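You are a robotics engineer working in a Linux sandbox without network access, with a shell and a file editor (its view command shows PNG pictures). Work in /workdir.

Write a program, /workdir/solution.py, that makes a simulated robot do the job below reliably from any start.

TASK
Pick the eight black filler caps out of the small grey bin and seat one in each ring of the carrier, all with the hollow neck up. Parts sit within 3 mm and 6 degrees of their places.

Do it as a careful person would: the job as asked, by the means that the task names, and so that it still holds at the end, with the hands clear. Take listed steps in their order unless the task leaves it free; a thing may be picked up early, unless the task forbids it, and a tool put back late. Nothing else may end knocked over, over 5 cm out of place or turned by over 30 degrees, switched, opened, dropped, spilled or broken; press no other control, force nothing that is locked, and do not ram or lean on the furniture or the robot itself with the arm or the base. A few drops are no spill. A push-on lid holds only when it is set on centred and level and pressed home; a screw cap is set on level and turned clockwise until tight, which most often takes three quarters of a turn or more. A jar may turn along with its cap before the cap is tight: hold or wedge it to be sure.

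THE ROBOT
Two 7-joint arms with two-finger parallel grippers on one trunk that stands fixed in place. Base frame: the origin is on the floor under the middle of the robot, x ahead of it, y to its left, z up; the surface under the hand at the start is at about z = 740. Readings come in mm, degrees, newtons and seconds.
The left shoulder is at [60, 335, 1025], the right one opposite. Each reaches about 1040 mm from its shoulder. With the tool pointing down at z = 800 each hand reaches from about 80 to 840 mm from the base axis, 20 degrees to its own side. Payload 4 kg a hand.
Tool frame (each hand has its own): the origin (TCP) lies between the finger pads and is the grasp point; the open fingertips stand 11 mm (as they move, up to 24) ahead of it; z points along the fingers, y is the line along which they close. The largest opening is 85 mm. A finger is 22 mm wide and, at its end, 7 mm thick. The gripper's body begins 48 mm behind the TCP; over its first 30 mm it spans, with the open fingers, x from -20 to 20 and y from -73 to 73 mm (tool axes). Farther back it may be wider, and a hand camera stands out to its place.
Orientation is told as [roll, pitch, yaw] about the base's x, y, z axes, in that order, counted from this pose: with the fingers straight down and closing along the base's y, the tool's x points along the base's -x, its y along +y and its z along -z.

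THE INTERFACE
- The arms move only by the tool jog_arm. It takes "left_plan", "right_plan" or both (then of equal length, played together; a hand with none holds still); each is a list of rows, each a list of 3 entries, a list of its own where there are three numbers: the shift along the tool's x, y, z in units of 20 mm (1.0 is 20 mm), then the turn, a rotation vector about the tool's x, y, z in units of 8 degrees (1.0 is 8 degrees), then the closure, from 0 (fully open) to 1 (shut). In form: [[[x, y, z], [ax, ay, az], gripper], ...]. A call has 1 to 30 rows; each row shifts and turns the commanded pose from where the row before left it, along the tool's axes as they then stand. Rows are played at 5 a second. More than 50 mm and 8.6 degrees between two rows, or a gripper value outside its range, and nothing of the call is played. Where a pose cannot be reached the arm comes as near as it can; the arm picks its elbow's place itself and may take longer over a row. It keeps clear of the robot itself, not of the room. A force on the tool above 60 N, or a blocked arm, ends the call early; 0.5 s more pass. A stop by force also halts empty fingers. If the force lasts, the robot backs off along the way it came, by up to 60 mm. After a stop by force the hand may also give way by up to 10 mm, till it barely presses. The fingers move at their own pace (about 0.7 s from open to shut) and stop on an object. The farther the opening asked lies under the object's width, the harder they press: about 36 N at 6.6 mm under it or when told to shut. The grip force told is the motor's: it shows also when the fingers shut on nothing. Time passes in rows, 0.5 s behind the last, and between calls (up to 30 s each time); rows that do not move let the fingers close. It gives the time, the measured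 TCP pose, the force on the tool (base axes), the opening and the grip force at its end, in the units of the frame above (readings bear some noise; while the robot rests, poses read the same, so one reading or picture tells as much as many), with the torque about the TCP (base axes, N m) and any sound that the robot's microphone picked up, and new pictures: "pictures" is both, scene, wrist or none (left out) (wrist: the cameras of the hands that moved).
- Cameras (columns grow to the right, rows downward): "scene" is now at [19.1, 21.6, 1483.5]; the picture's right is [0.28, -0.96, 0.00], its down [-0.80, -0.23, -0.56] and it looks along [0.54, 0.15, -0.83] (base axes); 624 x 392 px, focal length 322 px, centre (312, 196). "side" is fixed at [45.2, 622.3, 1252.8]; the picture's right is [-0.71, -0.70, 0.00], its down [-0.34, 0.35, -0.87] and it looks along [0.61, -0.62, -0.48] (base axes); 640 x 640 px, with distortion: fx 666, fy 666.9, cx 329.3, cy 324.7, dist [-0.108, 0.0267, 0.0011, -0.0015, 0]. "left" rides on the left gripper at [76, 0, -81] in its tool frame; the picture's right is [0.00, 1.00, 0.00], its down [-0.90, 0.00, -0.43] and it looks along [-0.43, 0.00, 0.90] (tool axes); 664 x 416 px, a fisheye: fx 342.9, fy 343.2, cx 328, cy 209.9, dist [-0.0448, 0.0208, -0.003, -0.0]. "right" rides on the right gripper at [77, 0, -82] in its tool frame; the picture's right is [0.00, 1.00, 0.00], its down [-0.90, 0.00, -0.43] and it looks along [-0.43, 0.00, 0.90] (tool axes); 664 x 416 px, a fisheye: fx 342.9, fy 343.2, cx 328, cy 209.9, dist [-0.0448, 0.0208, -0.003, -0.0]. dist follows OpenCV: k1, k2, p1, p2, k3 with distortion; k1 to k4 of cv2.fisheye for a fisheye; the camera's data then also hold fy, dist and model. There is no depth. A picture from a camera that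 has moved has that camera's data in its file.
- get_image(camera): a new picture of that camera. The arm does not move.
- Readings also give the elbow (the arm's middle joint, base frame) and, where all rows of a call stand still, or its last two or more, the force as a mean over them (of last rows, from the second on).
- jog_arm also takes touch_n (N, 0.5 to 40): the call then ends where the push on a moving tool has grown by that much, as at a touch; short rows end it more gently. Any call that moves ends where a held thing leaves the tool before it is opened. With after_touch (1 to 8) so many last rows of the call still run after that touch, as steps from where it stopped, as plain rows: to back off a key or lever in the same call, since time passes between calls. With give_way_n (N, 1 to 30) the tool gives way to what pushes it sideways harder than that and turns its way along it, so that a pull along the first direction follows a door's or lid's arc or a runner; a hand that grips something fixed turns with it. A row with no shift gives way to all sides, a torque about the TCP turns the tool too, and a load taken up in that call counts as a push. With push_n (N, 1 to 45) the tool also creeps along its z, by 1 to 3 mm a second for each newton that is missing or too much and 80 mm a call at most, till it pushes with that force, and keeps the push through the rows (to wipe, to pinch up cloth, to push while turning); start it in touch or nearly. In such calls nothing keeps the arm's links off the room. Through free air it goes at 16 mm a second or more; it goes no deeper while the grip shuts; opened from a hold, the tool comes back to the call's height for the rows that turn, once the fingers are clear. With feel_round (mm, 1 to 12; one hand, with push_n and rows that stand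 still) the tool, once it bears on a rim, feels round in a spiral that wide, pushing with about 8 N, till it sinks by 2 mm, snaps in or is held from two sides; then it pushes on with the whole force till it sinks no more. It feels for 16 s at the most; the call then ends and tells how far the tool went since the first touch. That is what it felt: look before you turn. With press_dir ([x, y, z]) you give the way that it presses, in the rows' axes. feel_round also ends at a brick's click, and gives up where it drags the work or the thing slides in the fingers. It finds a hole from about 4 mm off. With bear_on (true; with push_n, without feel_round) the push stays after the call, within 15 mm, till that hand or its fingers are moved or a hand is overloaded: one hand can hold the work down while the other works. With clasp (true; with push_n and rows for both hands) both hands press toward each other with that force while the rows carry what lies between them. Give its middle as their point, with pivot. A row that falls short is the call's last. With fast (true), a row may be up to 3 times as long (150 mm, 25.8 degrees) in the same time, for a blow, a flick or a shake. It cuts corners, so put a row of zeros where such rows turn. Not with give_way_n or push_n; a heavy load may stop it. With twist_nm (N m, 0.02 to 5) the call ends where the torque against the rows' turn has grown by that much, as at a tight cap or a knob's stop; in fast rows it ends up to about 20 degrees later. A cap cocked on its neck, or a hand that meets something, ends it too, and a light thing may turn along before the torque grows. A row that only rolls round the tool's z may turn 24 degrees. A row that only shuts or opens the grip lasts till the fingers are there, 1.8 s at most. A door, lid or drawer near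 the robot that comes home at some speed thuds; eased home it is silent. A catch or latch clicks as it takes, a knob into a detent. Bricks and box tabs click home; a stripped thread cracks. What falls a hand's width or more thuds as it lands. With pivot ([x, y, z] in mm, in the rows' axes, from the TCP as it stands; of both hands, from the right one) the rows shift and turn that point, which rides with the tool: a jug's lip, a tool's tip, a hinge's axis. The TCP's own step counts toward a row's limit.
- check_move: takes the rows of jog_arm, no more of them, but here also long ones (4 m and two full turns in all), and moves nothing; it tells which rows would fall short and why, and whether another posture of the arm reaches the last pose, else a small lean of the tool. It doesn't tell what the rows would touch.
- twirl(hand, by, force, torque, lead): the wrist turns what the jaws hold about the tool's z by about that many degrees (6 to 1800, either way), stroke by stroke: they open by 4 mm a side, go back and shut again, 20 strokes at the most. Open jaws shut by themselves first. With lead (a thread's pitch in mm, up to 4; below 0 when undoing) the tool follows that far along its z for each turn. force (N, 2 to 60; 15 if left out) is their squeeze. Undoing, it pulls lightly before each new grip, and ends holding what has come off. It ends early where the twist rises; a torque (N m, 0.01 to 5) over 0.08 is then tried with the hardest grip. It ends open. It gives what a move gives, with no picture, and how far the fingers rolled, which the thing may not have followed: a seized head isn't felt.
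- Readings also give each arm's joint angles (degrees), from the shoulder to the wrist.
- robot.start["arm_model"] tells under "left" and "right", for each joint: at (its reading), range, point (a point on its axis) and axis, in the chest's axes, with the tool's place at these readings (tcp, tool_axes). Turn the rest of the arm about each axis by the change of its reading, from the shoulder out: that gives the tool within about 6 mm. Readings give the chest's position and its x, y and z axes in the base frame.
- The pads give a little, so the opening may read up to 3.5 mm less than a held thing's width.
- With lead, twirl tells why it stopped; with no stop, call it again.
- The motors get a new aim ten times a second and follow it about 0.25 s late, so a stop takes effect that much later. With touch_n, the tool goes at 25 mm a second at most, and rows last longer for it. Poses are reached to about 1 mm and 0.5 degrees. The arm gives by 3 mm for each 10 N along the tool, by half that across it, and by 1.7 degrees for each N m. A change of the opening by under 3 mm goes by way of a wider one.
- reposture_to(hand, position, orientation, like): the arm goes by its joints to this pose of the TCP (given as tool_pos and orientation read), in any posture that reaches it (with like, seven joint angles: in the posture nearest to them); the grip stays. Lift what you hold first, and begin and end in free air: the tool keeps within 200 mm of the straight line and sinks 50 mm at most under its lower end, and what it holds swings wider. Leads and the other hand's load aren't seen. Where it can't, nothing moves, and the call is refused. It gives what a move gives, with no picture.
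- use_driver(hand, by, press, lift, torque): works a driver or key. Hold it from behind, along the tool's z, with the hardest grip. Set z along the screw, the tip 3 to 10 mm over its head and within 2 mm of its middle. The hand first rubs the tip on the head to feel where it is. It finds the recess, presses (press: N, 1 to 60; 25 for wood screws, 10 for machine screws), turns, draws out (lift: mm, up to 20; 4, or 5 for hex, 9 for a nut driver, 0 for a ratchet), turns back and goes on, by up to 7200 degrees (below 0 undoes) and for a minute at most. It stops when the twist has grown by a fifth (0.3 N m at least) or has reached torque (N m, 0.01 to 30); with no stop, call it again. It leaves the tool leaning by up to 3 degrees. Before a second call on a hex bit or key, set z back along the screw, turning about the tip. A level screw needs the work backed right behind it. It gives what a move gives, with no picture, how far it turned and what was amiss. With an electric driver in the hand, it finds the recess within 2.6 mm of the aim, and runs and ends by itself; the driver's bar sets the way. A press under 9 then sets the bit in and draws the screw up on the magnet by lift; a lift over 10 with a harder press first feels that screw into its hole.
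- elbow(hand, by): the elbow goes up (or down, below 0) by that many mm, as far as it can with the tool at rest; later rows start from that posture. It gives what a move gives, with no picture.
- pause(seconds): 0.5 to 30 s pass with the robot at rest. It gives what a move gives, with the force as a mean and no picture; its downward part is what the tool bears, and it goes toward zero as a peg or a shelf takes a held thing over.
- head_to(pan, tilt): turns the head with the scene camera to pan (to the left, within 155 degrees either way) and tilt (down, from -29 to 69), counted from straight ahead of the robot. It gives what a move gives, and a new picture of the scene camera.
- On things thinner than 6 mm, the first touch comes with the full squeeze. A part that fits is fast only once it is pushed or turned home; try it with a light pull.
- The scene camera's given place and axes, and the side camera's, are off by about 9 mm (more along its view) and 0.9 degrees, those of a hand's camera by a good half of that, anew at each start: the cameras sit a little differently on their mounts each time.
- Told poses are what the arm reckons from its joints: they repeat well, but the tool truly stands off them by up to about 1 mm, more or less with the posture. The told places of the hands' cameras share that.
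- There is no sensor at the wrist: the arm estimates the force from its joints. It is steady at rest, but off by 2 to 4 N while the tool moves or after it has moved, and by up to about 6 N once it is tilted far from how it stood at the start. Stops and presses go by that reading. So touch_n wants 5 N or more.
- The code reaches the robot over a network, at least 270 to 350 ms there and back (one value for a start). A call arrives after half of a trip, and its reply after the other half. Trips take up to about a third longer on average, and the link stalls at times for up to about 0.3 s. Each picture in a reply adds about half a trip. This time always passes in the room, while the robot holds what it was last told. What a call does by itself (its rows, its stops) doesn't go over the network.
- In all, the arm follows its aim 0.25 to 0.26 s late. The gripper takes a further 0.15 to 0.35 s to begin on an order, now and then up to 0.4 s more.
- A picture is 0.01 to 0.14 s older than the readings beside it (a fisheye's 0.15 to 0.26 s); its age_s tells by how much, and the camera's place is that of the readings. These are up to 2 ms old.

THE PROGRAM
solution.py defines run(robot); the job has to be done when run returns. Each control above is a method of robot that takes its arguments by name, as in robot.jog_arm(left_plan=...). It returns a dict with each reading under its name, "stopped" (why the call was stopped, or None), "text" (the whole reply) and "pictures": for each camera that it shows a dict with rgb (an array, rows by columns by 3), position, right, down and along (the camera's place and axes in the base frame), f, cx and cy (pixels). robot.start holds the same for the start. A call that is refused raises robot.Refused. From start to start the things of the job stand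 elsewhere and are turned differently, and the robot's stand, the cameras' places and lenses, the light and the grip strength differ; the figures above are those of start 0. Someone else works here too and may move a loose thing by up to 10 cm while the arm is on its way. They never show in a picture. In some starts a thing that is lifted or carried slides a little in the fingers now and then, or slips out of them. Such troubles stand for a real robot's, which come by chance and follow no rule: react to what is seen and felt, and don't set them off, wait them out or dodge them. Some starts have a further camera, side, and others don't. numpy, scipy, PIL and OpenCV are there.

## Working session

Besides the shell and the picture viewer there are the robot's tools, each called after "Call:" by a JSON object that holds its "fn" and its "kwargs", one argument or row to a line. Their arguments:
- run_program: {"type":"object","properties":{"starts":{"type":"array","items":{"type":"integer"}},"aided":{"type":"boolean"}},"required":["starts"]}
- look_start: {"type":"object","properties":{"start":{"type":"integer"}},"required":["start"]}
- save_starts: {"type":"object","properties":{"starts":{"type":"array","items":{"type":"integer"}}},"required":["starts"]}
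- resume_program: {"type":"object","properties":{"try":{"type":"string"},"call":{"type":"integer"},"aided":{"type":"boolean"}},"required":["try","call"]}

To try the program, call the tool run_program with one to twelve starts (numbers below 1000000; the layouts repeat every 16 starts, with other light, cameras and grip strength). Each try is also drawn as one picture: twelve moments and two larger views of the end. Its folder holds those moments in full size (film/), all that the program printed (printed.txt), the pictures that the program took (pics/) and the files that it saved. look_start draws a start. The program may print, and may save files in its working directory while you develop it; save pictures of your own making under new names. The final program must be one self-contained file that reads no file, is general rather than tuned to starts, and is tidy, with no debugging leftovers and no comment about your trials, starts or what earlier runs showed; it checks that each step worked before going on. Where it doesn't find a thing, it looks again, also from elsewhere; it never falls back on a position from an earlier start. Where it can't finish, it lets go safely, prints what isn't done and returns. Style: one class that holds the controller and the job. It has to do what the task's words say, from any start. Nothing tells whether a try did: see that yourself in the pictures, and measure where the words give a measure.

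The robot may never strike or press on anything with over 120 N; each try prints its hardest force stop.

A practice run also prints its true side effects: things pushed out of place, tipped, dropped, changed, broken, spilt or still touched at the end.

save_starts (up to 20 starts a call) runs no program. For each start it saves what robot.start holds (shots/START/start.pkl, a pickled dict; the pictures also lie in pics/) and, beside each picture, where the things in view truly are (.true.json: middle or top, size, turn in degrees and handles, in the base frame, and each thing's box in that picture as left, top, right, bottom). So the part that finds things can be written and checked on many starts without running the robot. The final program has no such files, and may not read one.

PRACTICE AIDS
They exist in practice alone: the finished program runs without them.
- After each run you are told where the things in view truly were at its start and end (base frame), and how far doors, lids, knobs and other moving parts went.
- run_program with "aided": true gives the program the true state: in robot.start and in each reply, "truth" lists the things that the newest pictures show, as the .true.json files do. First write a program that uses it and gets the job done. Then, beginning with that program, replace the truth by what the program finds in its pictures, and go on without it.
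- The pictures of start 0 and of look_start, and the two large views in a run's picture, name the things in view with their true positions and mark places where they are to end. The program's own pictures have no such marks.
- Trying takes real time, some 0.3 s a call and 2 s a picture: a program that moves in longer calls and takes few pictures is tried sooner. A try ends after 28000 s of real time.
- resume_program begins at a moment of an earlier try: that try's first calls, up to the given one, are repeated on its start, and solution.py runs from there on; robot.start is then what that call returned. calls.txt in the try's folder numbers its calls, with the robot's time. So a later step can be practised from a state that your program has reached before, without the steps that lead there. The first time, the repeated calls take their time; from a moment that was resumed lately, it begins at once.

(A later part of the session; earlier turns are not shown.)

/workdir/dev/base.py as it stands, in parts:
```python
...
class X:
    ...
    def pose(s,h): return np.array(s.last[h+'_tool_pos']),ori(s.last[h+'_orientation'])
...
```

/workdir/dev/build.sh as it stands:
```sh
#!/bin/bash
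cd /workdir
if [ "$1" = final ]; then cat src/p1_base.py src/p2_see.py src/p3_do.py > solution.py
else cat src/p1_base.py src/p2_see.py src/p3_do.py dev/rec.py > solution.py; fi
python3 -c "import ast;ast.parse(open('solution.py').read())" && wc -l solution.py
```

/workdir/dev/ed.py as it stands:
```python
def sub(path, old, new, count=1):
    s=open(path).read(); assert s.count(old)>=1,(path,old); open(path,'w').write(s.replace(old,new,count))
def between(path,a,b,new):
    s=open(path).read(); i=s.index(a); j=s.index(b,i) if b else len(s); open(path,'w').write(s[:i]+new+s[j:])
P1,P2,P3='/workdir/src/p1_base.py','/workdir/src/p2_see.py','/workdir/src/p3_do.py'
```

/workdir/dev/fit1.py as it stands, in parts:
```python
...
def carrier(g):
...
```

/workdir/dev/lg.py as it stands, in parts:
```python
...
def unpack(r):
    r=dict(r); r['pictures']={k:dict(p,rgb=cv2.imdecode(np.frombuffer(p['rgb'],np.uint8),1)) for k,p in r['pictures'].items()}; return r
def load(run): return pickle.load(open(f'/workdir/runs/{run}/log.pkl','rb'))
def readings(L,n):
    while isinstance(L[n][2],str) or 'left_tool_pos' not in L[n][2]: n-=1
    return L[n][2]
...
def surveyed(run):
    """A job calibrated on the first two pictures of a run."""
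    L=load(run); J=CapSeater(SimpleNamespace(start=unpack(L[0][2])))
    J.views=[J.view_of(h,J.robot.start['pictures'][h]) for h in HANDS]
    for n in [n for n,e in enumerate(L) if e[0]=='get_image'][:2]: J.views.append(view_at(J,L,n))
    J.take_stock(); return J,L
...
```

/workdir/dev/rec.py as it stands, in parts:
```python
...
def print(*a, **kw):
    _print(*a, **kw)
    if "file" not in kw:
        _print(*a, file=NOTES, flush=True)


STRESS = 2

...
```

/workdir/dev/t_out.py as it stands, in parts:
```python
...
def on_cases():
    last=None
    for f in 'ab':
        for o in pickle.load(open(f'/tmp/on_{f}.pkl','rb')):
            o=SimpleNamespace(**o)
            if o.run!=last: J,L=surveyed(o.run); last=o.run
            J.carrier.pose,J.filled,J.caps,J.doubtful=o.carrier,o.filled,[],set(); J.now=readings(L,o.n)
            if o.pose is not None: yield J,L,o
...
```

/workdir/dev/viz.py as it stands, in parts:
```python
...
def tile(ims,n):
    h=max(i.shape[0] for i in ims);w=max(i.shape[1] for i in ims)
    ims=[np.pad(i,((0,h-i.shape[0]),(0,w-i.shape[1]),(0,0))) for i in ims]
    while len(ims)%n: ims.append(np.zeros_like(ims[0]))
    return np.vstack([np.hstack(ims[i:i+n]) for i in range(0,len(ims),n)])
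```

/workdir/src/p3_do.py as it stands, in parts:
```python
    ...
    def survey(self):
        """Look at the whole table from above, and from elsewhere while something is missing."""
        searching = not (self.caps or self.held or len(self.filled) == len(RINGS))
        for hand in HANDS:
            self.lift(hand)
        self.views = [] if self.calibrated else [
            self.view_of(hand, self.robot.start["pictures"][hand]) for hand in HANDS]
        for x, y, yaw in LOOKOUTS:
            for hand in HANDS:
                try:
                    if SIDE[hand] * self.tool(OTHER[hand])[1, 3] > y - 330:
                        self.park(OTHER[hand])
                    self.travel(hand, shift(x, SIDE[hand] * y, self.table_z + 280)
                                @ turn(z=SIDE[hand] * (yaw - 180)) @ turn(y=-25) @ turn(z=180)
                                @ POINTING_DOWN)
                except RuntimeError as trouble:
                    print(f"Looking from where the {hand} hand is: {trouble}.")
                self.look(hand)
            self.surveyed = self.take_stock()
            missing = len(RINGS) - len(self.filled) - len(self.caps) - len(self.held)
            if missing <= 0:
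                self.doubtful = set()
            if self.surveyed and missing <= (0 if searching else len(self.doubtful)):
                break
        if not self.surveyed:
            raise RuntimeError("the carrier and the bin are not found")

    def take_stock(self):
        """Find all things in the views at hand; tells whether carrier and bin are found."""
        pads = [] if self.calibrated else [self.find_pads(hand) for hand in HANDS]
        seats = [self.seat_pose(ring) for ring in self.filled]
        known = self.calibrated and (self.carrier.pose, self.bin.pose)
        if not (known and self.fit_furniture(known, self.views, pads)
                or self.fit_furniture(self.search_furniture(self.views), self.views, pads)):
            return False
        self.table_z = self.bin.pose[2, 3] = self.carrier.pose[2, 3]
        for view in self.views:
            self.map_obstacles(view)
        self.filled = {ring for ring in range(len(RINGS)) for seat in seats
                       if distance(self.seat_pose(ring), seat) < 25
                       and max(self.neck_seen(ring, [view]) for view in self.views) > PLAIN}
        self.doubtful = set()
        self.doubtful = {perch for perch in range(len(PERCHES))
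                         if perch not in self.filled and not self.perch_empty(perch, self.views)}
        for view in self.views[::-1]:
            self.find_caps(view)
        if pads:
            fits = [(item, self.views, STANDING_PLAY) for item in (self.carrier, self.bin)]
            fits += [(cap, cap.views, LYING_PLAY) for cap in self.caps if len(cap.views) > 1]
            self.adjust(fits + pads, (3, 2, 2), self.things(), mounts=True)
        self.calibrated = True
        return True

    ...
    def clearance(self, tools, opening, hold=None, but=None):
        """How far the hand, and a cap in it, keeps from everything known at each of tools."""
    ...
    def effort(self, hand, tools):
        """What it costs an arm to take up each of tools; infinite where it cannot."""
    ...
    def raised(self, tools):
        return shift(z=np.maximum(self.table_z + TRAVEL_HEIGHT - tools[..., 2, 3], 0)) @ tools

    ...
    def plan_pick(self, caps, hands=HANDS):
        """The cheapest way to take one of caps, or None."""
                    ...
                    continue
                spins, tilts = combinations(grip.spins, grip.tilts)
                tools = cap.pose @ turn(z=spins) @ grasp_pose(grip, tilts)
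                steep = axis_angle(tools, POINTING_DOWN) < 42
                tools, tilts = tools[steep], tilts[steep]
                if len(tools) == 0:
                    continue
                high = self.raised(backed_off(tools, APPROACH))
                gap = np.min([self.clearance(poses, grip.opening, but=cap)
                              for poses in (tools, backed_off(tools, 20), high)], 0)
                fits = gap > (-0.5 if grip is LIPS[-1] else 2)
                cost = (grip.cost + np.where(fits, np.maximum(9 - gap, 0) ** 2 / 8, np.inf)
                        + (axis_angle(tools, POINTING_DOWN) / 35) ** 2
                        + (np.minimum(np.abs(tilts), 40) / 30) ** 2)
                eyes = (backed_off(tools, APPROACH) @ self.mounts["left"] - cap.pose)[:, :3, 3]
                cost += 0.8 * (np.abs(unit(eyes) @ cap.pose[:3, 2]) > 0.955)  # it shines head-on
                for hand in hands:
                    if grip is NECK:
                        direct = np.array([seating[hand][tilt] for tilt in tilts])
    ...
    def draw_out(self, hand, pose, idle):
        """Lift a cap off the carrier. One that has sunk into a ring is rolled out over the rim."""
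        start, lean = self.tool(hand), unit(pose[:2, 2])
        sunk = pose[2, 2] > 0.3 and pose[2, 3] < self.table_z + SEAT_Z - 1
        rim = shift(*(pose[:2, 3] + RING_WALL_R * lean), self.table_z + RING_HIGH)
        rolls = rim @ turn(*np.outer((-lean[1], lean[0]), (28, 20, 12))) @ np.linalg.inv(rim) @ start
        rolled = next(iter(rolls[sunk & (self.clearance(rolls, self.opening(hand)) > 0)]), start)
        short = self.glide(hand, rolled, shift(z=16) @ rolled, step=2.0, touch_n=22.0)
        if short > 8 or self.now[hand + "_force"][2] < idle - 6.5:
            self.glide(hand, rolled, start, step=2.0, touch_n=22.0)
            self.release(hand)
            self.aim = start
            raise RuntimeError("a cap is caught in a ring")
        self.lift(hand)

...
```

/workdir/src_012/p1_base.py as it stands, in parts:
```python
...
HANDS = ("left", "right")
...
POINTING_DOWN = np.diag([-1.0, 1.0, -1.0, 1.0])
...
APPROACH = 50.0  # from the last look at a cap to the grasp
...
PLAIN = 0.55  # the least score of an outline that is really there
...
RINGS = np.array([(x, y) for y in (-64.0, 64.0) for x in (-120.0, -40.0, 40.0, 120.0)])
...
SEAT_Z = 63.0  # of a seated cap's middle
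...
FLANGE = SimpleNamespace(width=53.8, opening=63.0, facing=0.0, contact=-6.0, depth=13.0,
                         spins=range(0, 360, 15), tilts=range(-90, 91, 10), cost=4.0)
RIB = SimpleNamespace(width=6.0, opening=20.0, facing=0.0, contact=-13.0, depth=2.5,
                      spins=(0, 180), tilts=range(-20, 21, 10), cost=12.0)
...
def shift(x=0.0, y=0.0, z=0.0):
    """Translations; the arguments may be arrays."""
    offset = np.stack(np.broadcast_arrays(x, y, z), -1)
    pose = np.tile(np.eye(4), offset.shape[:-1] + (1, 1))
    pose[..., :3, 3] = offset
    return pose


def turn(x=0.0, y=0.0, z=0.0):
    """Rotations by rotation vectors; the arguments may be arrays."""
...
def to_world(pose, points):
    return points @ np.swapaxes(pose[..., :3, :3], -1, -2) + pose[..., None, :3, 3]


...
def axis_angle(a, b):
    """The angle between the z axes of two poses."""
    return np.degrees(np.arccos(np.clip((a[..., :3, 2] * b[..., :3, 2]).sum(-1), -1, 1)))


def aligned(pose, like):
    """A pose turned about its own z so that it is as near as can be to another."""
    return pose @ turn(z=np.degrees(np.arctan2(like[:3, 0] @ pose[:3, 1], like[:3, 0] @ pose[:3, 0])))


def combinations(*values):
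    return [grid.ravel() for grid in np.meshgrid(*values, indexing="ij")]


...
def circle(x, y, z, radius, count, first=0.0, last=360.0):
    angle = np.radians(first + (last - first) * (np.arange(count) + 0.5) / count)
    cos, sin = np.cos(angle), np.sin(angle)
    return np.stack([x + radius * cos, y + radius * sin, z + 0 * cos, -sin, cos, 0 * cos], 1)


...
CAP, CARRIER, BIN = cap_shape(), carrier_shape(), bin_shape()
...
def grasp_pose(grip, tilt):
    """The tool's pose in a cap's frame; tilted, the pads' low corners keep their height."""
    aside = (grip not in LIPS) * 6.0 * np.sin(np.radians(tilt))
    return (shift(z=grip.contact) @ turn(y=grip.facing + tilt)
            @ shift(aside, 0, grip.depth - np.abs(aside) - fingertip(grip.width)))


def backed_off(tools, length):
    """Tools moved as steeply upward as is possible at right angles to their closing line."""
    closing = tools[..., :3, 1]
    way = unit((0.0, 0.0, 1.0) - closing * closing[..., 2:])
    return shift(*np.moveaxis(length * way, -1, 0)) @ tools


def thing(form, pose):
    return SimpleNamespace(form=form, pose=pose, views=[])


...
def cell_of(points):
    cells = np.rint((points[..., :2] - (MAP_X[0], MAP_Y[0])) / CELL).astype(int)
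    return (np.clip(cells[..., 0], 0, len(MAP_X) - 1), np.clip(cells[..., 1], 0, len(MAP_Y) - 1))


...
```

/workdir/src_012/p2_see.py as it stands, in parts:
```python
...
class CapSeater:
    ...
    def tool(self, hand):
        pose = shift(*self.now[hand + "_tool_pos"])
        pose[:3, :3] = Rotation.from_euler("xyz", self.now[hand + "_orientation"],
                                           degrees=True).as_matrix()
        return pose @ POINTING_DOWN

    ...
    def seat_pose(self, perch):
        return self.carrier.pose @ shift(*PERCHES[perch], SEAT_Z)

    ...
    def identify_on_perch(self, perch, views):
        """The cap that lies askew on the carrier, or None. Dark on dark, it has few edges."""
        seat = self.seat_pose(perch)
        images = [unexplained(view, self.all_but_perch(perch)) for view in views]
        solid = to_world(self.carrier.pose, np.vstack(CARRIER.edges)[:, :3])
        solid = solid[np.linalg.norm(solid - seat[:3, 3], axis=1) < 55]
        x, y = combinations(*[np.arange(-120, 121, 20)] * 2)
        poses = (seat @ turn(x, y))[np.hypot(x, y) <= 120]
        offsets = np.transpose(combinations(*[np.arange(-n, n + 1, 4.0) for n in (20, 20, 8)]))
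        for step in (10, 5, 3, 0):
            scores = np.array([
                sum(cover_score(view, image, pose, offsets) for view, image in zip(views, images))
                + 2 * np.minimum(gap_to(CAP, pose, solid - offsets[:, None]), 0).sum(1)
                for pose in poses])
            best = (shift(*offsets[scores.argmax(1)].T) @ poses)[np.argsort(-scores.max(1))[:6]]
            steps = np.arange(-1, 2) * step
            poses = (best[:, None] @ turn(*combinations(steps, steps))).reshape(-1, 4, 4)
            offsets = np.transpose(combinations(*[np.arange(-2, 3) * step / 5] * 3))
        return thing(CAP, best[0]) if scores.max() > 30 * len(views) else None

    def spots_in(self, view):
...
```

```bash
cd /workdir && cat > dev/t_x.py <<'E'
exec(open('/workdir/dev/lg.py').read())
import re
for run in sys.argv[1:]:
    J,L=surveyed(run); notes=open(f'runs/{run}/notes.txt').read()
    for blk in notes.split('INSPECT')[1:]:
        m=re.search(r'#(\d+)\]\s+on_ring (.*)\n.*plan (\w+) (.*)\n((.*\n){0,2}?)Looking again: (the fingers|the \w+ hand did)',blk)
        if not m: continue
        ring,n,h=int(blk.split()[0]),int(m[1]),m[3]
        k=next(i for i in range(n,n+12) if L[i][0]=='jog_arm' and 'touch_n' in L[i][1])
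        J.now=readings(L,k-1); P=J.tool(h)
        for r in L[k][1][h+'_plan']: P=P@shift(*np.array(r[0])*20)@turn(*np.array(r[1])*8)
        J.now=readings(L,k); T=J.tool(h)
        T0=[t for i in range(n-12,n+1) if L[i][0]=='get_image' for t in L[i][2]['truth']]; car=[t for t in T0 if 'carrier' in t['name']][-1]
        C=aligned(shift(*car['centre'][:2],J.table_z)@turn(z=car['yaw']),J.carrier.pose); C=shift(*car['centre'][:2],J.table_z)@turn(z=car['yaw']+(180 if (turn(z=car['yaw'])[:3,0]@J.carrier.pose[:3,0])<0 else 0)); J.carrier.pose=C; J.caps=[]; J.filled=set(); J.doubtful=set()
        s=J.seat_pose(ring); sg=np.array([1,np.sign(RINGS[ring,1]),1]); loc=lambda p:(np.array(p)@C[:3,:3])*sg
        tips=lambda T:[loc(p-s[:3,3]) for p in to_world(T,np.array([(0,y,20.5) for y in(-29,29)]))]
        print(run[9:],k,h[0],m[4][:17],m[7][4:9],'short',loc((P-T)[:3,3]),'F',loc(J.now[h+'_force']),'gap',J.clearance(np.array([T,P]),51),'tips',*tips(T),'z',loc(T[:3,2]),'w',L[k+1][2][h+'_gripper_width'] if L[k+1][0]=='jog_arm' else'',(L[k][2]['stopped'] or '')[:10])
E
python3 dev/t_x.py 023_start154 023_start143 023_start149 023_start136
```

```text
154 190 l 38.2 2.0 tilt 0 c left  short [ 1.2 -0.6  0.2] F [-1.4  3.   2.5] gap [-0.  -1.3] tips [  5.4 -23.5   9.6] [-23.1  25.9  -1.1] z [ 0.6  0.2 -0.8] w 41.9 
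154 223 l 38.2 2.0 tilt 20  finge short [-0.  -0.4 -3.8] F [-0.1  1.4  1.5] gap [ 1.8 -0.4] tips [-11.2  32.1  12.5] [ -5.8 -25.3   6.5] z [ 0.4  0.1 -0.9] w 50.8 stopped in
154 254 l 38.2 2.0 tilt 50  finge short [ 2.3 -2.7 -2.1] F [-3.2  5.4  5.3] gap [-0.8 -1.4] tips [-32.7  15.7  -9. ] [11.  -5.5 22.7] z [ 0.3 -0.6 -0.8] w 50.8 
154 287 r 38.2 2.0 tilt 30  finge short [  2.7   3.1 -14.7] F [ 0.2 -1.3  1.4] gap [ 1.3 -1.3] tips [ 2.9 17.  37.2] [-23.2 -22.6   3.9] z [ 0.2  0.5 -0.8] w 50.8 stopped in
154 320 l 38.2 2.0 tilt 20  left  short [ 1.4 -0.3 -1. ] F [-0.9  4.9  2.3] gap [ 0.3 -1.1] tips [-25.3  22.7  -1.5] [  7.5 -22.2  14.9] z [ 0.4 -0.  -0.9] w 5.2 
154 423 l 38.2 2.0 tilt 30  finge short [ 0.3  0.9 -6.1] F [ 0.7 -0.3 -1.4] gap [ 1.5 -0.8] tips [-4.9 30.9 20.6] [-10.7 -24.5   4.4] z [ 0.2  0.3 -0.9] w 51.1 stopped in
143 123 l 38.2 2.0 tilt 20  finge short [-1.8 -2.1 -4. ] F [ 1.3  1.6 -1.7] gap [ 1.4 -1.1] tips [ -2.  -20.7  20.5] [26.9 23.9 -2.7] z [-0.6 -0.  -0.8] w 50.8 stopped in
143 146 l 38.2 2.0 tilt 20  left  short [-1.4 -0.8 -0.8] F [3.7 1.1 1.2] gap [ 0.3 -1.1] tips [ -4.9 -19.4  18. ] [29.3 20.7 -6.3] z [-0.6  0.  -0.8] w 3.6 
143 172 l 38.2 2.0 tilt 40  finge short [-0.1  2.1 -8.3] F [ 1.2 -1.4  1. ] gap [ 2.6 -0.1] tips [  6.1 -28.6   3.7] [11.1 26.7 20.4] z [-0.2  0.3 -0.9] w 51.2 stopped in
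143 195 l 38.2 2.0 tilt 10  left  short [-0.4  0.1 -0. ] F [2.1 2.3 2.6] gap [0.6 0.3] tips [  0.1 -24.7   9. ] [20.5 28.6 -1.5] z [-0.7  0.1 -0.7] w 5.6 
149 43 l 38.2 2.0 tilt -50 finge short [ 0.3 -0.4 -7. ] F [ 0.8 -1.1  1. ] gap [ 2.1 -0.4] tips [ 8.1 33.4  6.7] [ 10.9 -24.6   7.4] z [-0.5 -0.  -0.9] w 51.2 stopped in
136 183 l 53.8 13.0 tilt 90 finge short [ 1.4 -0.7 -2.8] F [-1.2  1.8  3.6] gap [-1.4 -1.6] tips [  9.8  27.3 -24.9] [-29.8  -9.   -2.9] z [ 0.2 -0.6 -0.7] w 63.3 
```

```bash
cd /workdir && sed -n 142,160p runs/023_start123/notes.txt | cut -c1-160; cat > dev/t_y.py <<'E'
exec(open('/workdir/dev/lg.py').read())
J,L=surveyed('023_start123')
cap=[c for c in J.caps if c.pose[0,3]>850][0]; print(cap.pose[:3,3]); J.caps=[cap]
for grip in (FLANGE,RIB):
    spins, tilts = combinations(grip.spins, grip.tilts)
    tools = cap.pose @ turn(z=spins) @ grasp_pose(grip, tilts); k=axis_angle(tools, POINTING_DOWN) < 42; tools,tilts,spins=tools[k],tilts[k],spins[k]
    high = J.raised(backed_off(tools, APPROACH))
    gap = np.min([J.clearance(p, grip.opening, but=cap) for p in (tools, backed_off(tools, 20), high)], 0)
    for h in HANDS:
        e=J.effort(h,tools)+J.effort(h,high); ok=np.isfinite(e); print(grip.width,h,len(tools),'reach',ok.sum(),'clear',(gap>2).sum(),'both',(ok&(gap>2)).sum(),np.sort(gap[ok])[-5:])
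print(J.free_room[cell_of(cap.pose[:3,3])])
im=np.zeros(J.free_room.shape+(3,),np.uint8); im[J.table_seen]=(0,120,0); im[J.free_room==0]=(0,0,255); i,j=cell_of(cap.pose[:3,3]); cv2.circle(im,(int(j),int(i)),9,(255,255,255),1)
v=J.views[-1]
a=cv2.resize(im[::-1,::-1],None,fx=1.25,fy=1.25)
cv2.imwrite('v/a.png',tile([a,cv2.cvtColor(unpack(L[6][2])['pictures']['right']['rgb'],cv2.COLOR_RGB2BGR)],2))
E
python3 dev/t_y.py
```

```text
[760s #343] INSPECT 6
[771s #348]   ring 6 seated err [ 0.9  0.2 -0.3] tilt 180/180
[780s #352]   ring 6 seated err [ 1.   0.8 -0.1] tilt 180/180
[780s #352] plan right 53.8 13.0 tilt 30 cost 12.1 [ 878.9 -227.5  757. ]
[790s #357]   look_at err [ 0.6 -1.2  0. ] tilt 0/0 2 views; caps 1
[790s #357] plan right 53.8 13.0 tilt 30 cost 11.3 [ 878.6 -228.2  757. ]
[795s #360]   look_at err [ 0.4 -1.4  0.2] tilt 0/0 3 views; caps 1
[801s #362]   grasp right 53.1 F [-0.4, -1.7, 3.7]
[803s #363] turn_over right
[821s #371]   hold 0.5 [-0.3 -0.1 -0.3] -0.0 traced [0.61, 0.94] err [ 1.7 -2.1 -0.5] tilt 90/91
[827s #373]   grasp left 38.4 F [-1.9, -1.1, 2.2]
[827s #373]   release right F [0.4, -0.7, 4.0] cap at [481.1 -61.2 900.1] carrier err [0.1 0. ]
[836s #376] seat left
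[844s #381]   hold 0.1 [0. 0. 0.] -0.0 traced [0.71] err [ 2.  -1.9 -0.5] tilt 180/179
[848s #384]   HOLD 3.7 [-3.6  0.1  0.4] 0.2 traced [0.8] err [-0.8  0.4 -1.7] tilt 179/179
[852s #385]   release left F [0.7, -0.4, 0.4] cap at [487.4 227.9 802. ] carrier err [0.2 0. ]
[856s #389]   ring 5 seated err [ 0.2 -0.2  0.1] tilt 180/180
[868s #395] survey: filled [0, 1, 2, 3, 4, 5, 7] doubtful [6] table 739.6 carrier [563.3 234.8 739.6] bin [ 622.3 -161.3  739.6] caps []
[868s #395] INSPECT 6
[ 878.9 -227.5  757. ]
53.8 left 216 reach 0 clear 1 both 0 []
53.8 right 216 reach 22 clear 1 both 1 [-3.   0.   1.5  2.   3. ]
6.0 left 10 reach 0 clear 0 both 0 []
6.0 right 10 reach 0 clear 0 both 0 []
27.0
```

View /workdir/v/a.png

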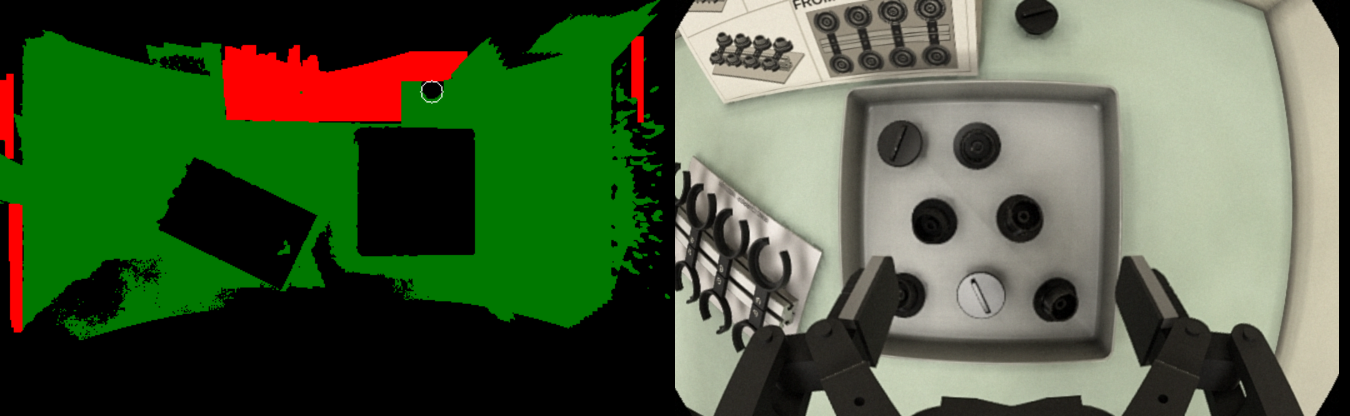

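```bash
cd /workdir && ls shots | wc -l; ls shots/123/pics | head -20; cat > dev/t_far.py <<'E'
exec(open('/workdir/dev/lg.py').read())
import json,os
def items(s):
    out={}
    for f in glob.glob(f'shots/{s}/pics/*.true.json'):
        d=json.load(open(f)); d=d if isinstance(d,list) else d.get('things') or list(d.values())[0]
        for t in d: out[(t['name'],*np.round(t.get('centre') or t.get('middle')))]=t
    return list(out.values())
if __name__=='__main__':
    t=items(123); print(t[0]); print([x for x in t if 'leaf' in x['name']])
    rows=[]
    for s in sorted(map(int,os.listdir('shots'))):
        T=items(s); b=[t for t in T if 'bin' in t['name']]
        if not b: continue
        b=np.array(b[0]['centre'])
        for t in T:
            if 'cap' in t['name'] and np.abs(np.array(t['centre'])-b)[:2].max()>150: rows.append((s,*t['centre'][:2],*(np.array(t['centre'])-b)[:2],t['tilt']))
    R=np.array(rows); print(len(R),'outside caps; rel x',R[:,3].min(),R[:,3].max(),'rel y',R[:,4].min(),R[:,4].max(),'tilts',np.unique(R[:,5],return_counts=True))
    print(R[R[:,3]>150].astype(int))
E
python3 dev/t_far.py
```

```text
76
000_left.json
000_left.png
000_left.true.json
000_right.json
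000_right.png
000_right.true.json
000_scene.json
000_scene.png
000_scene.true.json
000_side.json
000_side.png
000_side.true.json
{'name': 'ring carrier', 'centre': [563.0, 235.0, 772.0], 'size': [330.0, 200.0, 64.0], 'yaw': 64.0, 'tilt': 0, 'foot_top_z': [740.0, 804.0], 'box': [195, 54, 492, 304]}
[]
118 outside caps; rel x -240.0 256.0 rel y -199.0 233.0 tilts (array([0.]), array([118]))
[[   2  842 -144  220  -84    0]
 [   5  854 -268  232 -108    0]
 [   7  910 -176  238  -66    0]
 [   9  872 -345  250  -85    0]
 [  11  878 -227  256  -67    0]
 [ 101  854 -268  232 -108    0]
 [ 103  910 -175  238  -65    0]
 [ 105  872 -345  250  -85    0]
 [ 107  878 -227  256  -67    0]
 [ 114  842 -144  220  -84    0]
 [ 117  854 -268  232 -108    0]
 [ 119  910 -176  238  -66    0]
 [ 121  872 -345  250  -85    0]
 [ 123  878 -227  256  -67    0]
 [ 130  842 -144  220  -84    0]
 [ 133  854 -268  232 -108    0]
 [ 135  910 -175  238  -65    0]
 [ 137  872 -345  250  -85    0]
 [ 139  878 -227  256  -67    0]
 [ 146  842 -144  220  -84    0]
 [ 149  854 -268  232 -108    0]
 [ 151  910 -175  238  -65    0]
 [ 153  872 -345  250  -85    0]
 [ 155  878 -227  256  -67    0]]
```

```bash
cd /workdir && cat > /tmp/e.py <<'E'
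exec(open('/workdir/dev/ed.py').read())
sub(P3,'''            if self.surveyed and missing <= (0 if searching else len(self.doubtful)):
                break
''','''            if (self.surveyed and missing <= (0 if searching else len(self.doubtful))
                    and (self.held or not self.caps or self.plan_pick(self.caps))):
                break
''')
sub(P3,'"""Look at the whole table from above, and from elsewhere while something is missing."""','"""Look at the table from above, and from elsewhere while a cap or a way to it is missing."""')
sub(P3,'''                gap = np.min([self.clearance(poses, grip.opening, but=cap)
                              for poses in (tools, backed_off(tools, 20), high)], 0)
''','''                way = [high] + [backed_off(tools, length) for length in (22, 10, 0)]
                gap = np.min([self.clearance(poses, grip.opening, but=cap) for poses in way]
                             + [self.clearance(tools, grip.width, but=cap) + 1], 0)
''')
sub(P3,'pose[2, 3] < self.table_z + SEAT_Z - 1','pose[2, 3] < self.table_z + SEAT_Z + 2')
sub(P3,'for view in self.views) > PLAIN}','for view in self.views) > 0.5}')
sub(P2,'''        return thing(CAP, best[0]) if scores.max() > 30 * len(views) else None
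''','''        level_y = aligned(best[0], turn(y=90))
        return thing(CAP, level_y) if scores.max() > 30 * len(views) else None
''')
E
python3 /tmp/e.py; python3 dev/on_cases.py a 023_start154 023_start143 023_start149 023_start136 & python3 dev/on_cases.py b 023_start130 023_start141 023_start144 014_start116 014_start149 014_start43 014_start123; wait
cat > dev/t_x.py <<'E'
exec(open('/workdir/dev/t_out.py').read().split("if __name__")[0])
for J,L,o in on_cases():
    c=thing(CAP,o.pose); p=J.plan_pick([c])
    if p: T=c.pose@p.grasp
    print(o.run[9:],o.n,o.truth['tilt'],'z%.0f'%(o.pose[2,3]-803),o.plan[5:24],'->',p and '%s w%d d%d tilt %d cost %.0f gap %.1f lean %.0f closing z %.2f'%(p.hand,p.grip.width,p.grip.depth,p.tilt,p.cost,J.clearance(T[None],p.grip.opening)[0],axis_angle(T,POINTING_DOWN),T[2,1]))
E
python3 dev/t_x.py
```

```text
154 41 108 z5 38.2 5.0 tilt 70 co -> left w38 d5 tilt 70 cost 24 gap 6.7 lean 1 closing z 0.00
154 187 141 z-7 38.2 2.0 tilt 0 cos -> left w38 d2 tilt -40 cost 39 gap 3.0 lean 1 closing z 0.00
154 220 138 z-0 38.2 2.0 tilt 20 co -> left w53 d13 tilt -20 cost 12 gap 4.7 lean 40 closing z 0.42
154 420 136 z-4 38.2 2.0 tilt 30 co -> left w38 d6 tilt 20 cost 7 gap 8.0 lean 25 closing z 0.18
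143 66 154 z9 38.2 6.5 tilt -10 c -> left w38 d6 tilt -10 cost 1 gap 14.4 lean 17 closing z -0.11
143 95 127 z-2 38.2 2.0 tilt 50 co -> left w38 d2 tilt 60 cost 32 gap 4.1 lean 5 closing z 0.00
143 217 102 z7 53.8 13.0 tilt -90  -> left w53 d13 tilt -90 cost 11 gap 4.9 lean 19 closing z -0.25
149 40 105 z-2 38.2 2.0 tilt -50 c -> left w38 d2 tilt -80 cost 37 gap 0.6 lean 2 closing z -0.00
149 138 118 z4 38.2 5.0 tilt 60 co -> left w38 d5 tilt -70 cost 24 gap 6.3 lean 5 closing z -0.00
136 87 134 z-5 38.2 2.0 tilt -50 c -> left w38 d2 tilt -50 cost 35 gap 3.5 lean 4 closing z -0.00
136 180 124 z-5 53.8 13.0 tilt 90 c -> left w38 d2 tilt -60 cost 39 gap 1.0 lean 4 closing z -0.00
130 41 139 z-6 38.2 2.0 tilt 30 co -> left w38 d2 tilt 40 cost 35 gap 3.2 lean 1 closing z -0.00
130 118 118 z4 38.2 5.0 tilt -60 c -> left w38 d5 tilt -70 cost 29 gap 4.8 lean 4 closing z -0.00
141 41 136 z-6 38.2 2.0 tilt -30 c -> left w38 d2 tilt -40 cost 39 gap 3.1 lean 3 closing z -0.00
141 90 103 z4 38.2 5.0 tilt 70 co -> left w38 d5 tilt 80 cost 33 gap 2.4 lean 2 closing z 0.00
144 47 123 z5 38.2 5.0 tilt -60 c -> left w38 d5 tilt -60 cost 23 gap 8.7 lean 2 closing z 0.00
144 167 135 z-7 38.2 2.0 tilt -50 c -> left w38 d2 tilt -50 cost 38 gap 1.9 lean 3 closing z 0.00
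116 41 127 z-3 38.2 2.0 tilt -50 c -> left w38 d2 tilt -50 cost 34 gap 3.9 lean 0 closing z -0.00
116 137 121 z-0  -> left w38 d2 tilt -70 cost 35 gap 3.3 lean 5 closing z -0.00
149 40 127 z-6  -> left w38 d2 tilt -60 cost 38 gap 1.1 lean 5 closing z -0.00
149 131 92 z3 38.2 2.0 tilt 80 co -> left w38 d2 tilt 90 cost 33 gap 3.1 lean 5 closing z 0.00
149 205 132 z-6  -> left w38 d2 tilt 50 cost 35 gap 2.4 lean 0 closing z -0.00
43 91 110 z6 38.2 5.0 tilt 60 co -> left w38 d5 tilt 70 cost 22 gap 7.5 lean 1 closing z -0.00
43 141 139 z-7  38.2 2.0 tilt -30  -> left w38 d2 tilt 40 cost 35 gap 3.0 lean 1 closing z -0.00
123 63 141 z-5 38.2 2.0 tilt 40 co -> left w38 d2 tilt 40 cost 32 gap 5.0 lean 2 closing z -0.00
123 87 139 z-6  38.2 2.0 tilt -30  -> left w38 d2 tilt 40 cost 33 gap 4.3 lean 0 closing z -0.00
```

```bash
cd /workdir && sed -i 's/^STRESS = 2/STRESS = 3/' dev/rec.py && dev/build.sh && rm -rf src_013 && cp -r src src_013 && cp dev/rec.py src_013/
```

```text
1711 solution.py
```

Call:
{"fn": "run_program", "kwargs": {
  "starts": [154,143,135,139],
  "aided": true
}}

```text
start 154: the program ran to its end; ended at 1260 s after 560 calls; force stops 0; side effects: none; picture: runs/024_start154/film.png
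truly, at the start (base frame, mm): ring carrier middle [551.0, 261.0, 772.0], turned -28.0 degrees; black filler cap middle [538.0, -22.0, 762.0], turned -70.0 degrees; black filler cap middle [407.0, -36.0, 757.0], turned 163.0 degrees; black filler cap middle [534.0, -199.0, 762.0], turned 160.0 degrees; black filler cap middle [621.0, -59.0, 762.0], turned 70.0 degrees; black filler cap middle [629.0, -157.0, 762.0], turned -140.0 degrees; black filler cap middle [710.0, -21.0, 762.0], turned -20.0 degrees; black filler cap middle [706.0, -108.0, 762.0], turned 115.0 degrees; black filler cap middle [619.0, -295.0, 757.0], turned 94.0 degrees; small parts bin middle [622.0, -110.0, 770.0], turned -90.0 degrees
truly, at the end (base frame, mm): ring carrier middle [551.0, 261.0, 772.0], turned -28.0 degrees; black filler cap middle [687.0, 260.0, 803.0], turned -30.0 degrees; black filler cap middle [486.0, 224.0, 803.0], turned 72.0 degrees; black filler cap middle [545.0, 335.0, 803.0], turned -59.0 degrees; black filler cap middle [556.0, 186.0, 803.0], turned -51.0 degrees; black filler cap middle [475.0, 373.0, 803.0], turned 149.0 degrees; black filler cap middle [626.0, 147.0, 803.0], turned -37.0 degrees; black filler cap middle [616.0, 299.0, 803.0], turned 124.0 degrees; black filler cap middle [415.0, 261.0, 803.0], turned 9.0 degrees; small parts bin middle [622.0, -110.0, 770.0], turned -90.0 degrees
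Looking again: a cap slipped out of the left hand.
Looking again: a cap slipped out of the left hand.
Looking again: there is no way to take what lies askew on the carrier.
Looking again: the fingers met something on the way to a cap.
Looking again: a cap slipped out of the left hand.
Done: all caps are seen to sit in their rings.
end: t 1259.3 calls 560 cpu 147 filled 8

start 143: the program ran to its end; ended at 872 s after 399 calls; force stops 0; side effects: none; picture: runs/024_start143/film.png
truly, at the start (base frame, mm): ring carrier middle [563.0, 249.0, 772.0], turned 91.0 degrees; black filler cap middle [538.0, -72.0, 762.0], turned -70.0 degrees; black filler cap middle [382.0, -106.0, 757.0], turned 118.0 degrees; black filler cap middle [534.0, -250.0, 762.0], turned 160.0 degrees; black filler cap middle [621.0, -109.0, 762.0], turned 70.0 degrees; black filler cap middle [629.0, -207.0, 762.0], turned -140.0 degrees; black filler cap middle [660.0, 25.0, 757.0], turned -66.0 degrees; black filler cap middle [706.0, -158.0, 762.0], turned 115.0 degrees; black filler cap middle [726.0, -259.0, 762.0], turned -119.0 degrees; small parts bin middle [622.0, -160.0, 770.0], turned -90.0 degrees
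truly, at the end (base frame, mm): ring carrier middle [568.0, 247.0, 772.0], turned 93.0 degrees; black filler cap middle [626.0, 370.0, 803.0], turned -13.0 degrees; black filler cap middle [499.0, 364.0, 803.0], turned 124.0 degrees; black filler cap middle [639.0, 133.0, 807.0], turned -73.0 degrees; black filler cap middle [630.0, 291.0, 803.0], turned -80.0 degrees; black filler cap middle [510.0, 124.0, 803.0], turned -54.0 degrees; black filler cap middle [507.0, 204.0, 803.0], turned 112.0 degrees; black filler cap middle [634.0, 211.0, 803.0], turned -60.0 degrees; black filler cap middle [503.0, 284.0, 803.0], turned 35.0 degrees; small parts bin middle [622.0, -160.0, 770.0], turned -90.0 degrees
Looking again: a cap slipped out of the right hand.
Looking again: a cap slipped out of the right hand.
Looking again: a cap slipped out of the right hand.
Done: all caps are seen to sit in their rings.
end: t 870.9 calls 399 cpu 96 filled 8

start 135: the program ran to its end; ended at 829 s after 291 calls; force stops 0; side effects: none; picture: runs/024_start135/film.png
truly, at the start (base frame, mm): ring carrier middle [585.0, 265.0, 772.0], turned -176.0 degrees; black filler cap middle [588.0, -22.0, 762.0], turned -70.0 degrees; black filler cap middle [488.0, -113.0, 757.0], turned 53.0 degrees; black filler cap middle [584.0, -200.0, 762.0], turned 160.0 degrees; black filler cap middle [671.0, -59.0, 762.0], turned 70.0 degrees; black filler cap middle [679.0, -157.0, 762.0], turned -140.0 degrees; black filler cap middle [910.0, -175.0, 757.0], turned 14.0 degrees; black filler cap middle [756.0, -108.0, 762.0], turned 115.0 degrees; black filler cap middle [758.0, -198.0, 762.0], turned 50.0 degrees; small parts bin middle [672.0, -110.0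, 770.0], turned -90.0 degrees
truly, at the end (base frame, mm): ring carrier middle [583.0, 265.0, 772.0], turned -176.0 degrees; black filler cap middle [588.0, -21.0, 762.0], turned -70.0 degrees; black filler cap middle [488.0, -113.0, 757.0], turned 53.0 degrees; black filler cap middle [584.0, -199.0, 762.0], turned 160.0 degrees; black filler cap middle [705.0, 202.0, 799.0], turned 141.0 degrees; black filler cap middle [679.0, -157.0, 762.0], turned -140.0 degrees; black filler cap middle [910.0, -175.0, 757.0], turned 14.0 degrees; black filler cap middle [756.0, -108.0, 762.0], turned 115.0 degrees; black filler cap middle [758.0, -198.0, 762.0], turned 50.0 degrees
Looking again: a cap slipped out of the left hand.
Looking again: a cap is caught in a ring.
Looking again: a cap is caught in a ring.
Looking again: a cap is caught in a ring.
Looking again: there is no way to take what lies askew on the carrier.
Looking again: there is no way to take what lies askew on the carrier.
Looking again: there is no way to take what lies askew on the carrier.
Looking again: there is no way to take what lies askew on the carrier.
Looking again: there is no way to take what lies askew on the carrier.
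Looking again: there is no way to take what lies askew on the carrier.
Looking again: there is no way to take what lies askew on the carrier.
Looking again: there is no way to take what lies askew on the carrier.
Looking again: there is no way to take what lies askew on the carrier.
Not done: 8 rings are not seen to hold a cap.
end: t 829.3 calls 291 cpu 163 filled 0

start 139: the program ran to its end; ended at 783 s after 356 calls; force stops 0; side effects: none; picture: runs/024_start139/film.png
truly, at the start (base frame, mm): ring carrier middle [563.0, 235.0, 772.0], turned 64.0 degrees; black filler cap middle [538.0, -72.0, 762.0], turned -70.0 degrees; black filler cap middle [543.0, -164.0, 762.0], turned 25.0 degrees; black filler cap middle [534.0, -250.0, 762.0], turned 160.0 degrees; black filler cap middle [621.0, -110.0, 762.0], turned 70.0 degrees; black filler cap middle [628.0, -208.0, 762.0], turned -140.0 degrees; black filler cap middle [710.0, -71.0, 762.0], turned -20.0 degrees; black filler cap middle [706.0, -158.0, 762.0], turned 115.0 degrees; black filler cap middle [878.0, -227.0, 757.0], turned -69.0 degrees; small parts bin middle [622.0, -160.0, 770.0], turned -90.0 degrees; leaflet middle [898.0, 53.0, 873.0], turned -91.0 degrees
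truly, at the end (base frame, mm): ring carrier middle [563.0, 235.0, 772.0], turned 64.0 degrees; black filler cap middle [523.0, 299.0, 803.0], turned 87.0 degrees; black filler cap middle [559.0, 371.0, 803.0], turned 70.0 degrees; black filler cap middle [637.0, 243.0, 803.0], turned 57.0 degrees; black filler cap middle [568.0, 99.0, 803.0], turned 48.0 degrees; black filler cap middle [603.0, 171.0, 803.0], turned -120.0 degrees; black filler cap middle [488.0, 226.0, 803.0], turned 48.0 degrees; black filler cap middle [672.0, 314.0, 803.0], turned 26.0 degrees; black filler cap middle [453.0, 155.0, 803.0], turned 103.0 degrees; small parts bin middle [622.0, -160.0, 770.0], turned -90.0 degrees; leaflet middle [898.0, 53.0, 873.0], turned -91.0 degrees
Looking again: a cap slipped out of the right hand.
Looking again: a cap slipped out of the right hand.
Looking again: a cap slipped out of the right hand.
Done: all caps are seen to sit in their rings.
end: t 782.1 calls 356 cpu 96 filled 8
```

```bash
cd /workdir; grep -h "DROP\|survey\|INSPECT\| ring \| RING \|on_ring\|draw_out\|out; F\|release" runs/024_start143/notes.txt | cut -c1-135 | grep -v "release.*8[89][0-9]\.\|release.*90[0-9]\."; echo; grep -h "DROP\|on_ring\|draw_out\|out; F\|plan\|grasp\|stopped" runs/024_start135/notes.txt | cut -c1-110 | head -28
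```

```text
[23s #7] survey: filled [] doubtful [] table 739.9 carrier [563.5 248.9 740.2] bin [ 622.  -160.   739.7] caps [(621, -109, 762, 18), (
[68s #22] DROP at [632.1 104.1 884.7] 38.2
[88s #30] survey: filled [] doubtful [0, 7, 10] table 740.5 carrier [563.8 248.8 740.5] bin [ 621.4 -160.2  740.5] caps [(628, -207, 76
[88s #30] INSPECT 0
[100s #35]   RING 0 amiss err [-3.1 -0.9  2.4] tilt 180/127
[109s #39]   RING 0 amiss err [-3.1 -1.2  2.1] tilt 180/127
[122s #43]   RING 0 amiss err [-3.2 -0.6  2.2] tilt 180/127
[122s #43]   on_ring err [-0.2 -0.6 -1.4] tilt 128/127
[140s #47] draw_out left idle -1.4 F [1.6, 4.4, 9.2] z -3.9
[145s #49]   out; F [1.8, 1.1, -3.5] [3.2, 1.6, -4.5]
[160s #54]   release left F [-1.8, 2.2, 2.9] cap at [400.2  29.6 763.8] carrier err [-4.7  2. ]
[164s #58] INSPECT 10
[172s #62] INSPECT 7
[209s #81] DROP at [636.5 140.4 867.2] 38.2
[228s #90] survey: filled [] doubtful [0, 6, 7] table 740.8 carrier [568.3 247.  740.8] bin [ 621.7 -160.   740.8] caps [(628, -207, 76
[228s #90] INSPECT 0
[240s #95]   ring 0 seated err [-0.9 -2.7 -3.1] tilt 180/155
[249s #99]   RING 0 amiss err [-0.7 -2.7 -3.5] tilt 180/155
[262s #103]   ring 0 seated err [-0.8 -2.4 -3.5] tilt 180/155
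[262s #103] INSPECT 6
[268s #107] INSPECT 7
[308s #129]   release left F [-1.0, 0.7, 3.6] cap at [626.1 371.1 803.7] carrier err [-0.1  0.6]
[313s #133]   ring 3 seated err [ 0.2  0.7 -0.3] tilt 180/180
[360s #155]   release left F [-0.1, 1.4, 2.1] cap at [400.6  29.8 756.2] carrier err [-0.1  0.3]
[365s #159] INSPECT 2
[404s #180]   release left F [-1.4, 1.5, 6.3] cap at [630.5 290.8 804.3] carrier err [0.1 0.4]
[408s #184]   ring 2 seated err [ 0.2 -0.4  0. ] tilt 180/180
[444s #200] DROP at [636.8 209.4 864.8] 38.2
[465s #209] survey: filled [0, 2, 3] doubtful [1, 6, 7] table 740.5 carrier [567.9 247.3 740.5] bin [ 621.4 -159.4  740.5] caps [(628, 
[465s #209] INSPECT 1
[476s #214]   RING 1 amiss err [-2.9 -0.5 -5.7] tilt 180/145
[484s #218]   RING 1 amiss err [-2.9 -0.8 -6. ] tilt 180/145
[497s #222]   RING 1 amiss err [-3.  -0.3 -6. ] tilt 180/145
[497s #222]   on_ring err [-0.6 -0.5 -1. ] tilt 145/145
[517s #226] draw_out left idle -2.1 F [-0.6, 4.9, -0.6] z 4.4
[521s #228]   out; F [-2.5, 1.5, -1.3] [-2.1, 0.9, -3.3]
[533s #235]   release left F [-0.7, 1.3, 3.2] cap at [633.1 209.4 803.5] carrier err [-0.3 -0.6]
[538s #239]   ring 1 seated err [-0.3 -1.3 -0.1] tilt 180/180
[538s #239] INSPECT 6
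[544s #243] INSPECT 7
[591s #265]   release right F [0.7, -1.4, 1.5] cap at [510.7 123.9 803.5] carrier err [ 0.2 -0.1]
[595s #269]   ring 4 seated err [0.3 0.2 0.9] tilt 180/180
[668s #300]   release left F [-1.4, 1.6, 6.3] cap at [498.9 364.1 803.9] carrier err [ 0.2 -0.5]
[672s #304]   ring 7 seated err [-0.3 -0.4  0. ] tilt 180/180
[744s #337]   release right F [0.2, 0.9, 1.1] cap at [506.5 203.6 803.9] carrier err [-0.3 -0.4]
[748s #341]   ring 5 seated err [-1.2 -0.1  0.7] tilt 180/180
[838s #380]   release left F [-1.8, 0.6, 3.8] cap at [502.6 283.5 803.5] carrier err [-0.1 -0.3]
[842s #384]   ring 6 seated err [-0.7 -0.2  0.2] tilt 180/180
[852s #390] survey: filled [0, 1, 2, 3, 4, 5, 6] doubtful [7] table 740.2 carrier [568.2 247.4 740.2] bin [ 621.6 -160.   740.2] caps [
[852s #390] INSPECT 7
[862s #395]   ring 7 seated err [-0.4 -0.1 -0.1] tilt 180/180
[871s #399]   ring 7 seated err [-0.7  0.2 -0.1] tilt 180/180

[48s #12] plan left 38.2 6.5 tilt 0 cost 0.9 [671.3 -59.5 762. ]
[48s #12] plan left 38.2 6.5 tilt 0 cost 0.9 [671.3 -59.5 762. ]
[63s #17] plan left 38.2 6.5 tilt 0 cost 0.4 [671.5 -59.4 762.3]
[75s #22]   grasp left 38.9 F [1.1, -1.2, 2.0]
[84s #27] DROP at [686.8 201.5 869.4] 38.2
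[98s #34] plan right 38.2 6.5 tilt -10 cost 0.8 [ 756.5 -108.5  761.7]
[142s #55]   on_ring err [-0.9  1.  -0.8] tilt 138/139
[142s #55] plan left 38.2 2.0 tilt -40 cost 34.4 [709.1 203.  796.2]
[160s #59]   grasp left 38.4 F [2.0, -0.4, 5.2]
[160s #59] draw_out left idle 0.1 F [2.0, -0.4, 5.2] z -6.2
   #61 jog_arm stopped in row 8 (left hand): the force on the tool changed by as much as was asked; the c
[186s #70] plan right 38.2 6.5 tilt 0 cost 0.7 [ 756.5 -108.5  761.7]
[219s #83]   on_ring err [0.4 4.5 2.1] tilt 133/130
[219s #83] plan left 38.2 5.0 tilt 50 cost 29.1 [708.4 207.5 800.1]
[241s #87]   grasp left 39.1 F [2.6, -2.5, 3.6]
[241s #87] draw_out left idle 0.0 F [2.6, -2.5, 3.6] z -2.5
   #89 jog_arm stopped in row 9 (left hand): the force on the tool changed by as much as was asked; the c
[262s #98] plan right 38.2 6.5 tilt 0 cost 0.7 [ 756.5 -108.5  761.7]
[295s #111]   on_ring err [-0.8  0.9 -1. ] tilt 131/132
[295s #111] plan left 38.2 2.0 tilt -50 cost 47.1 [706.2 203.9 797. ]
[312s #115]   grasp left 38.9 F [1.8, -3.3, 1.4]
[312s #115] draw_out left idle -0.3 F [1.8, -3.3, 1.4] z -5.4
[338s #125] plan right 38.2 6.5 tilt 0 cost 0.7 [ 756.5 -108.5  761.7]
[373s #138]   on_ring err [0.6 1.9 1.2] tilt 124/124
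[373s #138] plan none
[395s #144] plan right 38.2 6.5 tilt 0 cost 0.7 [ 756.5 -108.5  761.7]
[428s #157]   on_ring err [ 0.2  0.7 -0.9] tilt 123/124
[428s #157] plan none
```

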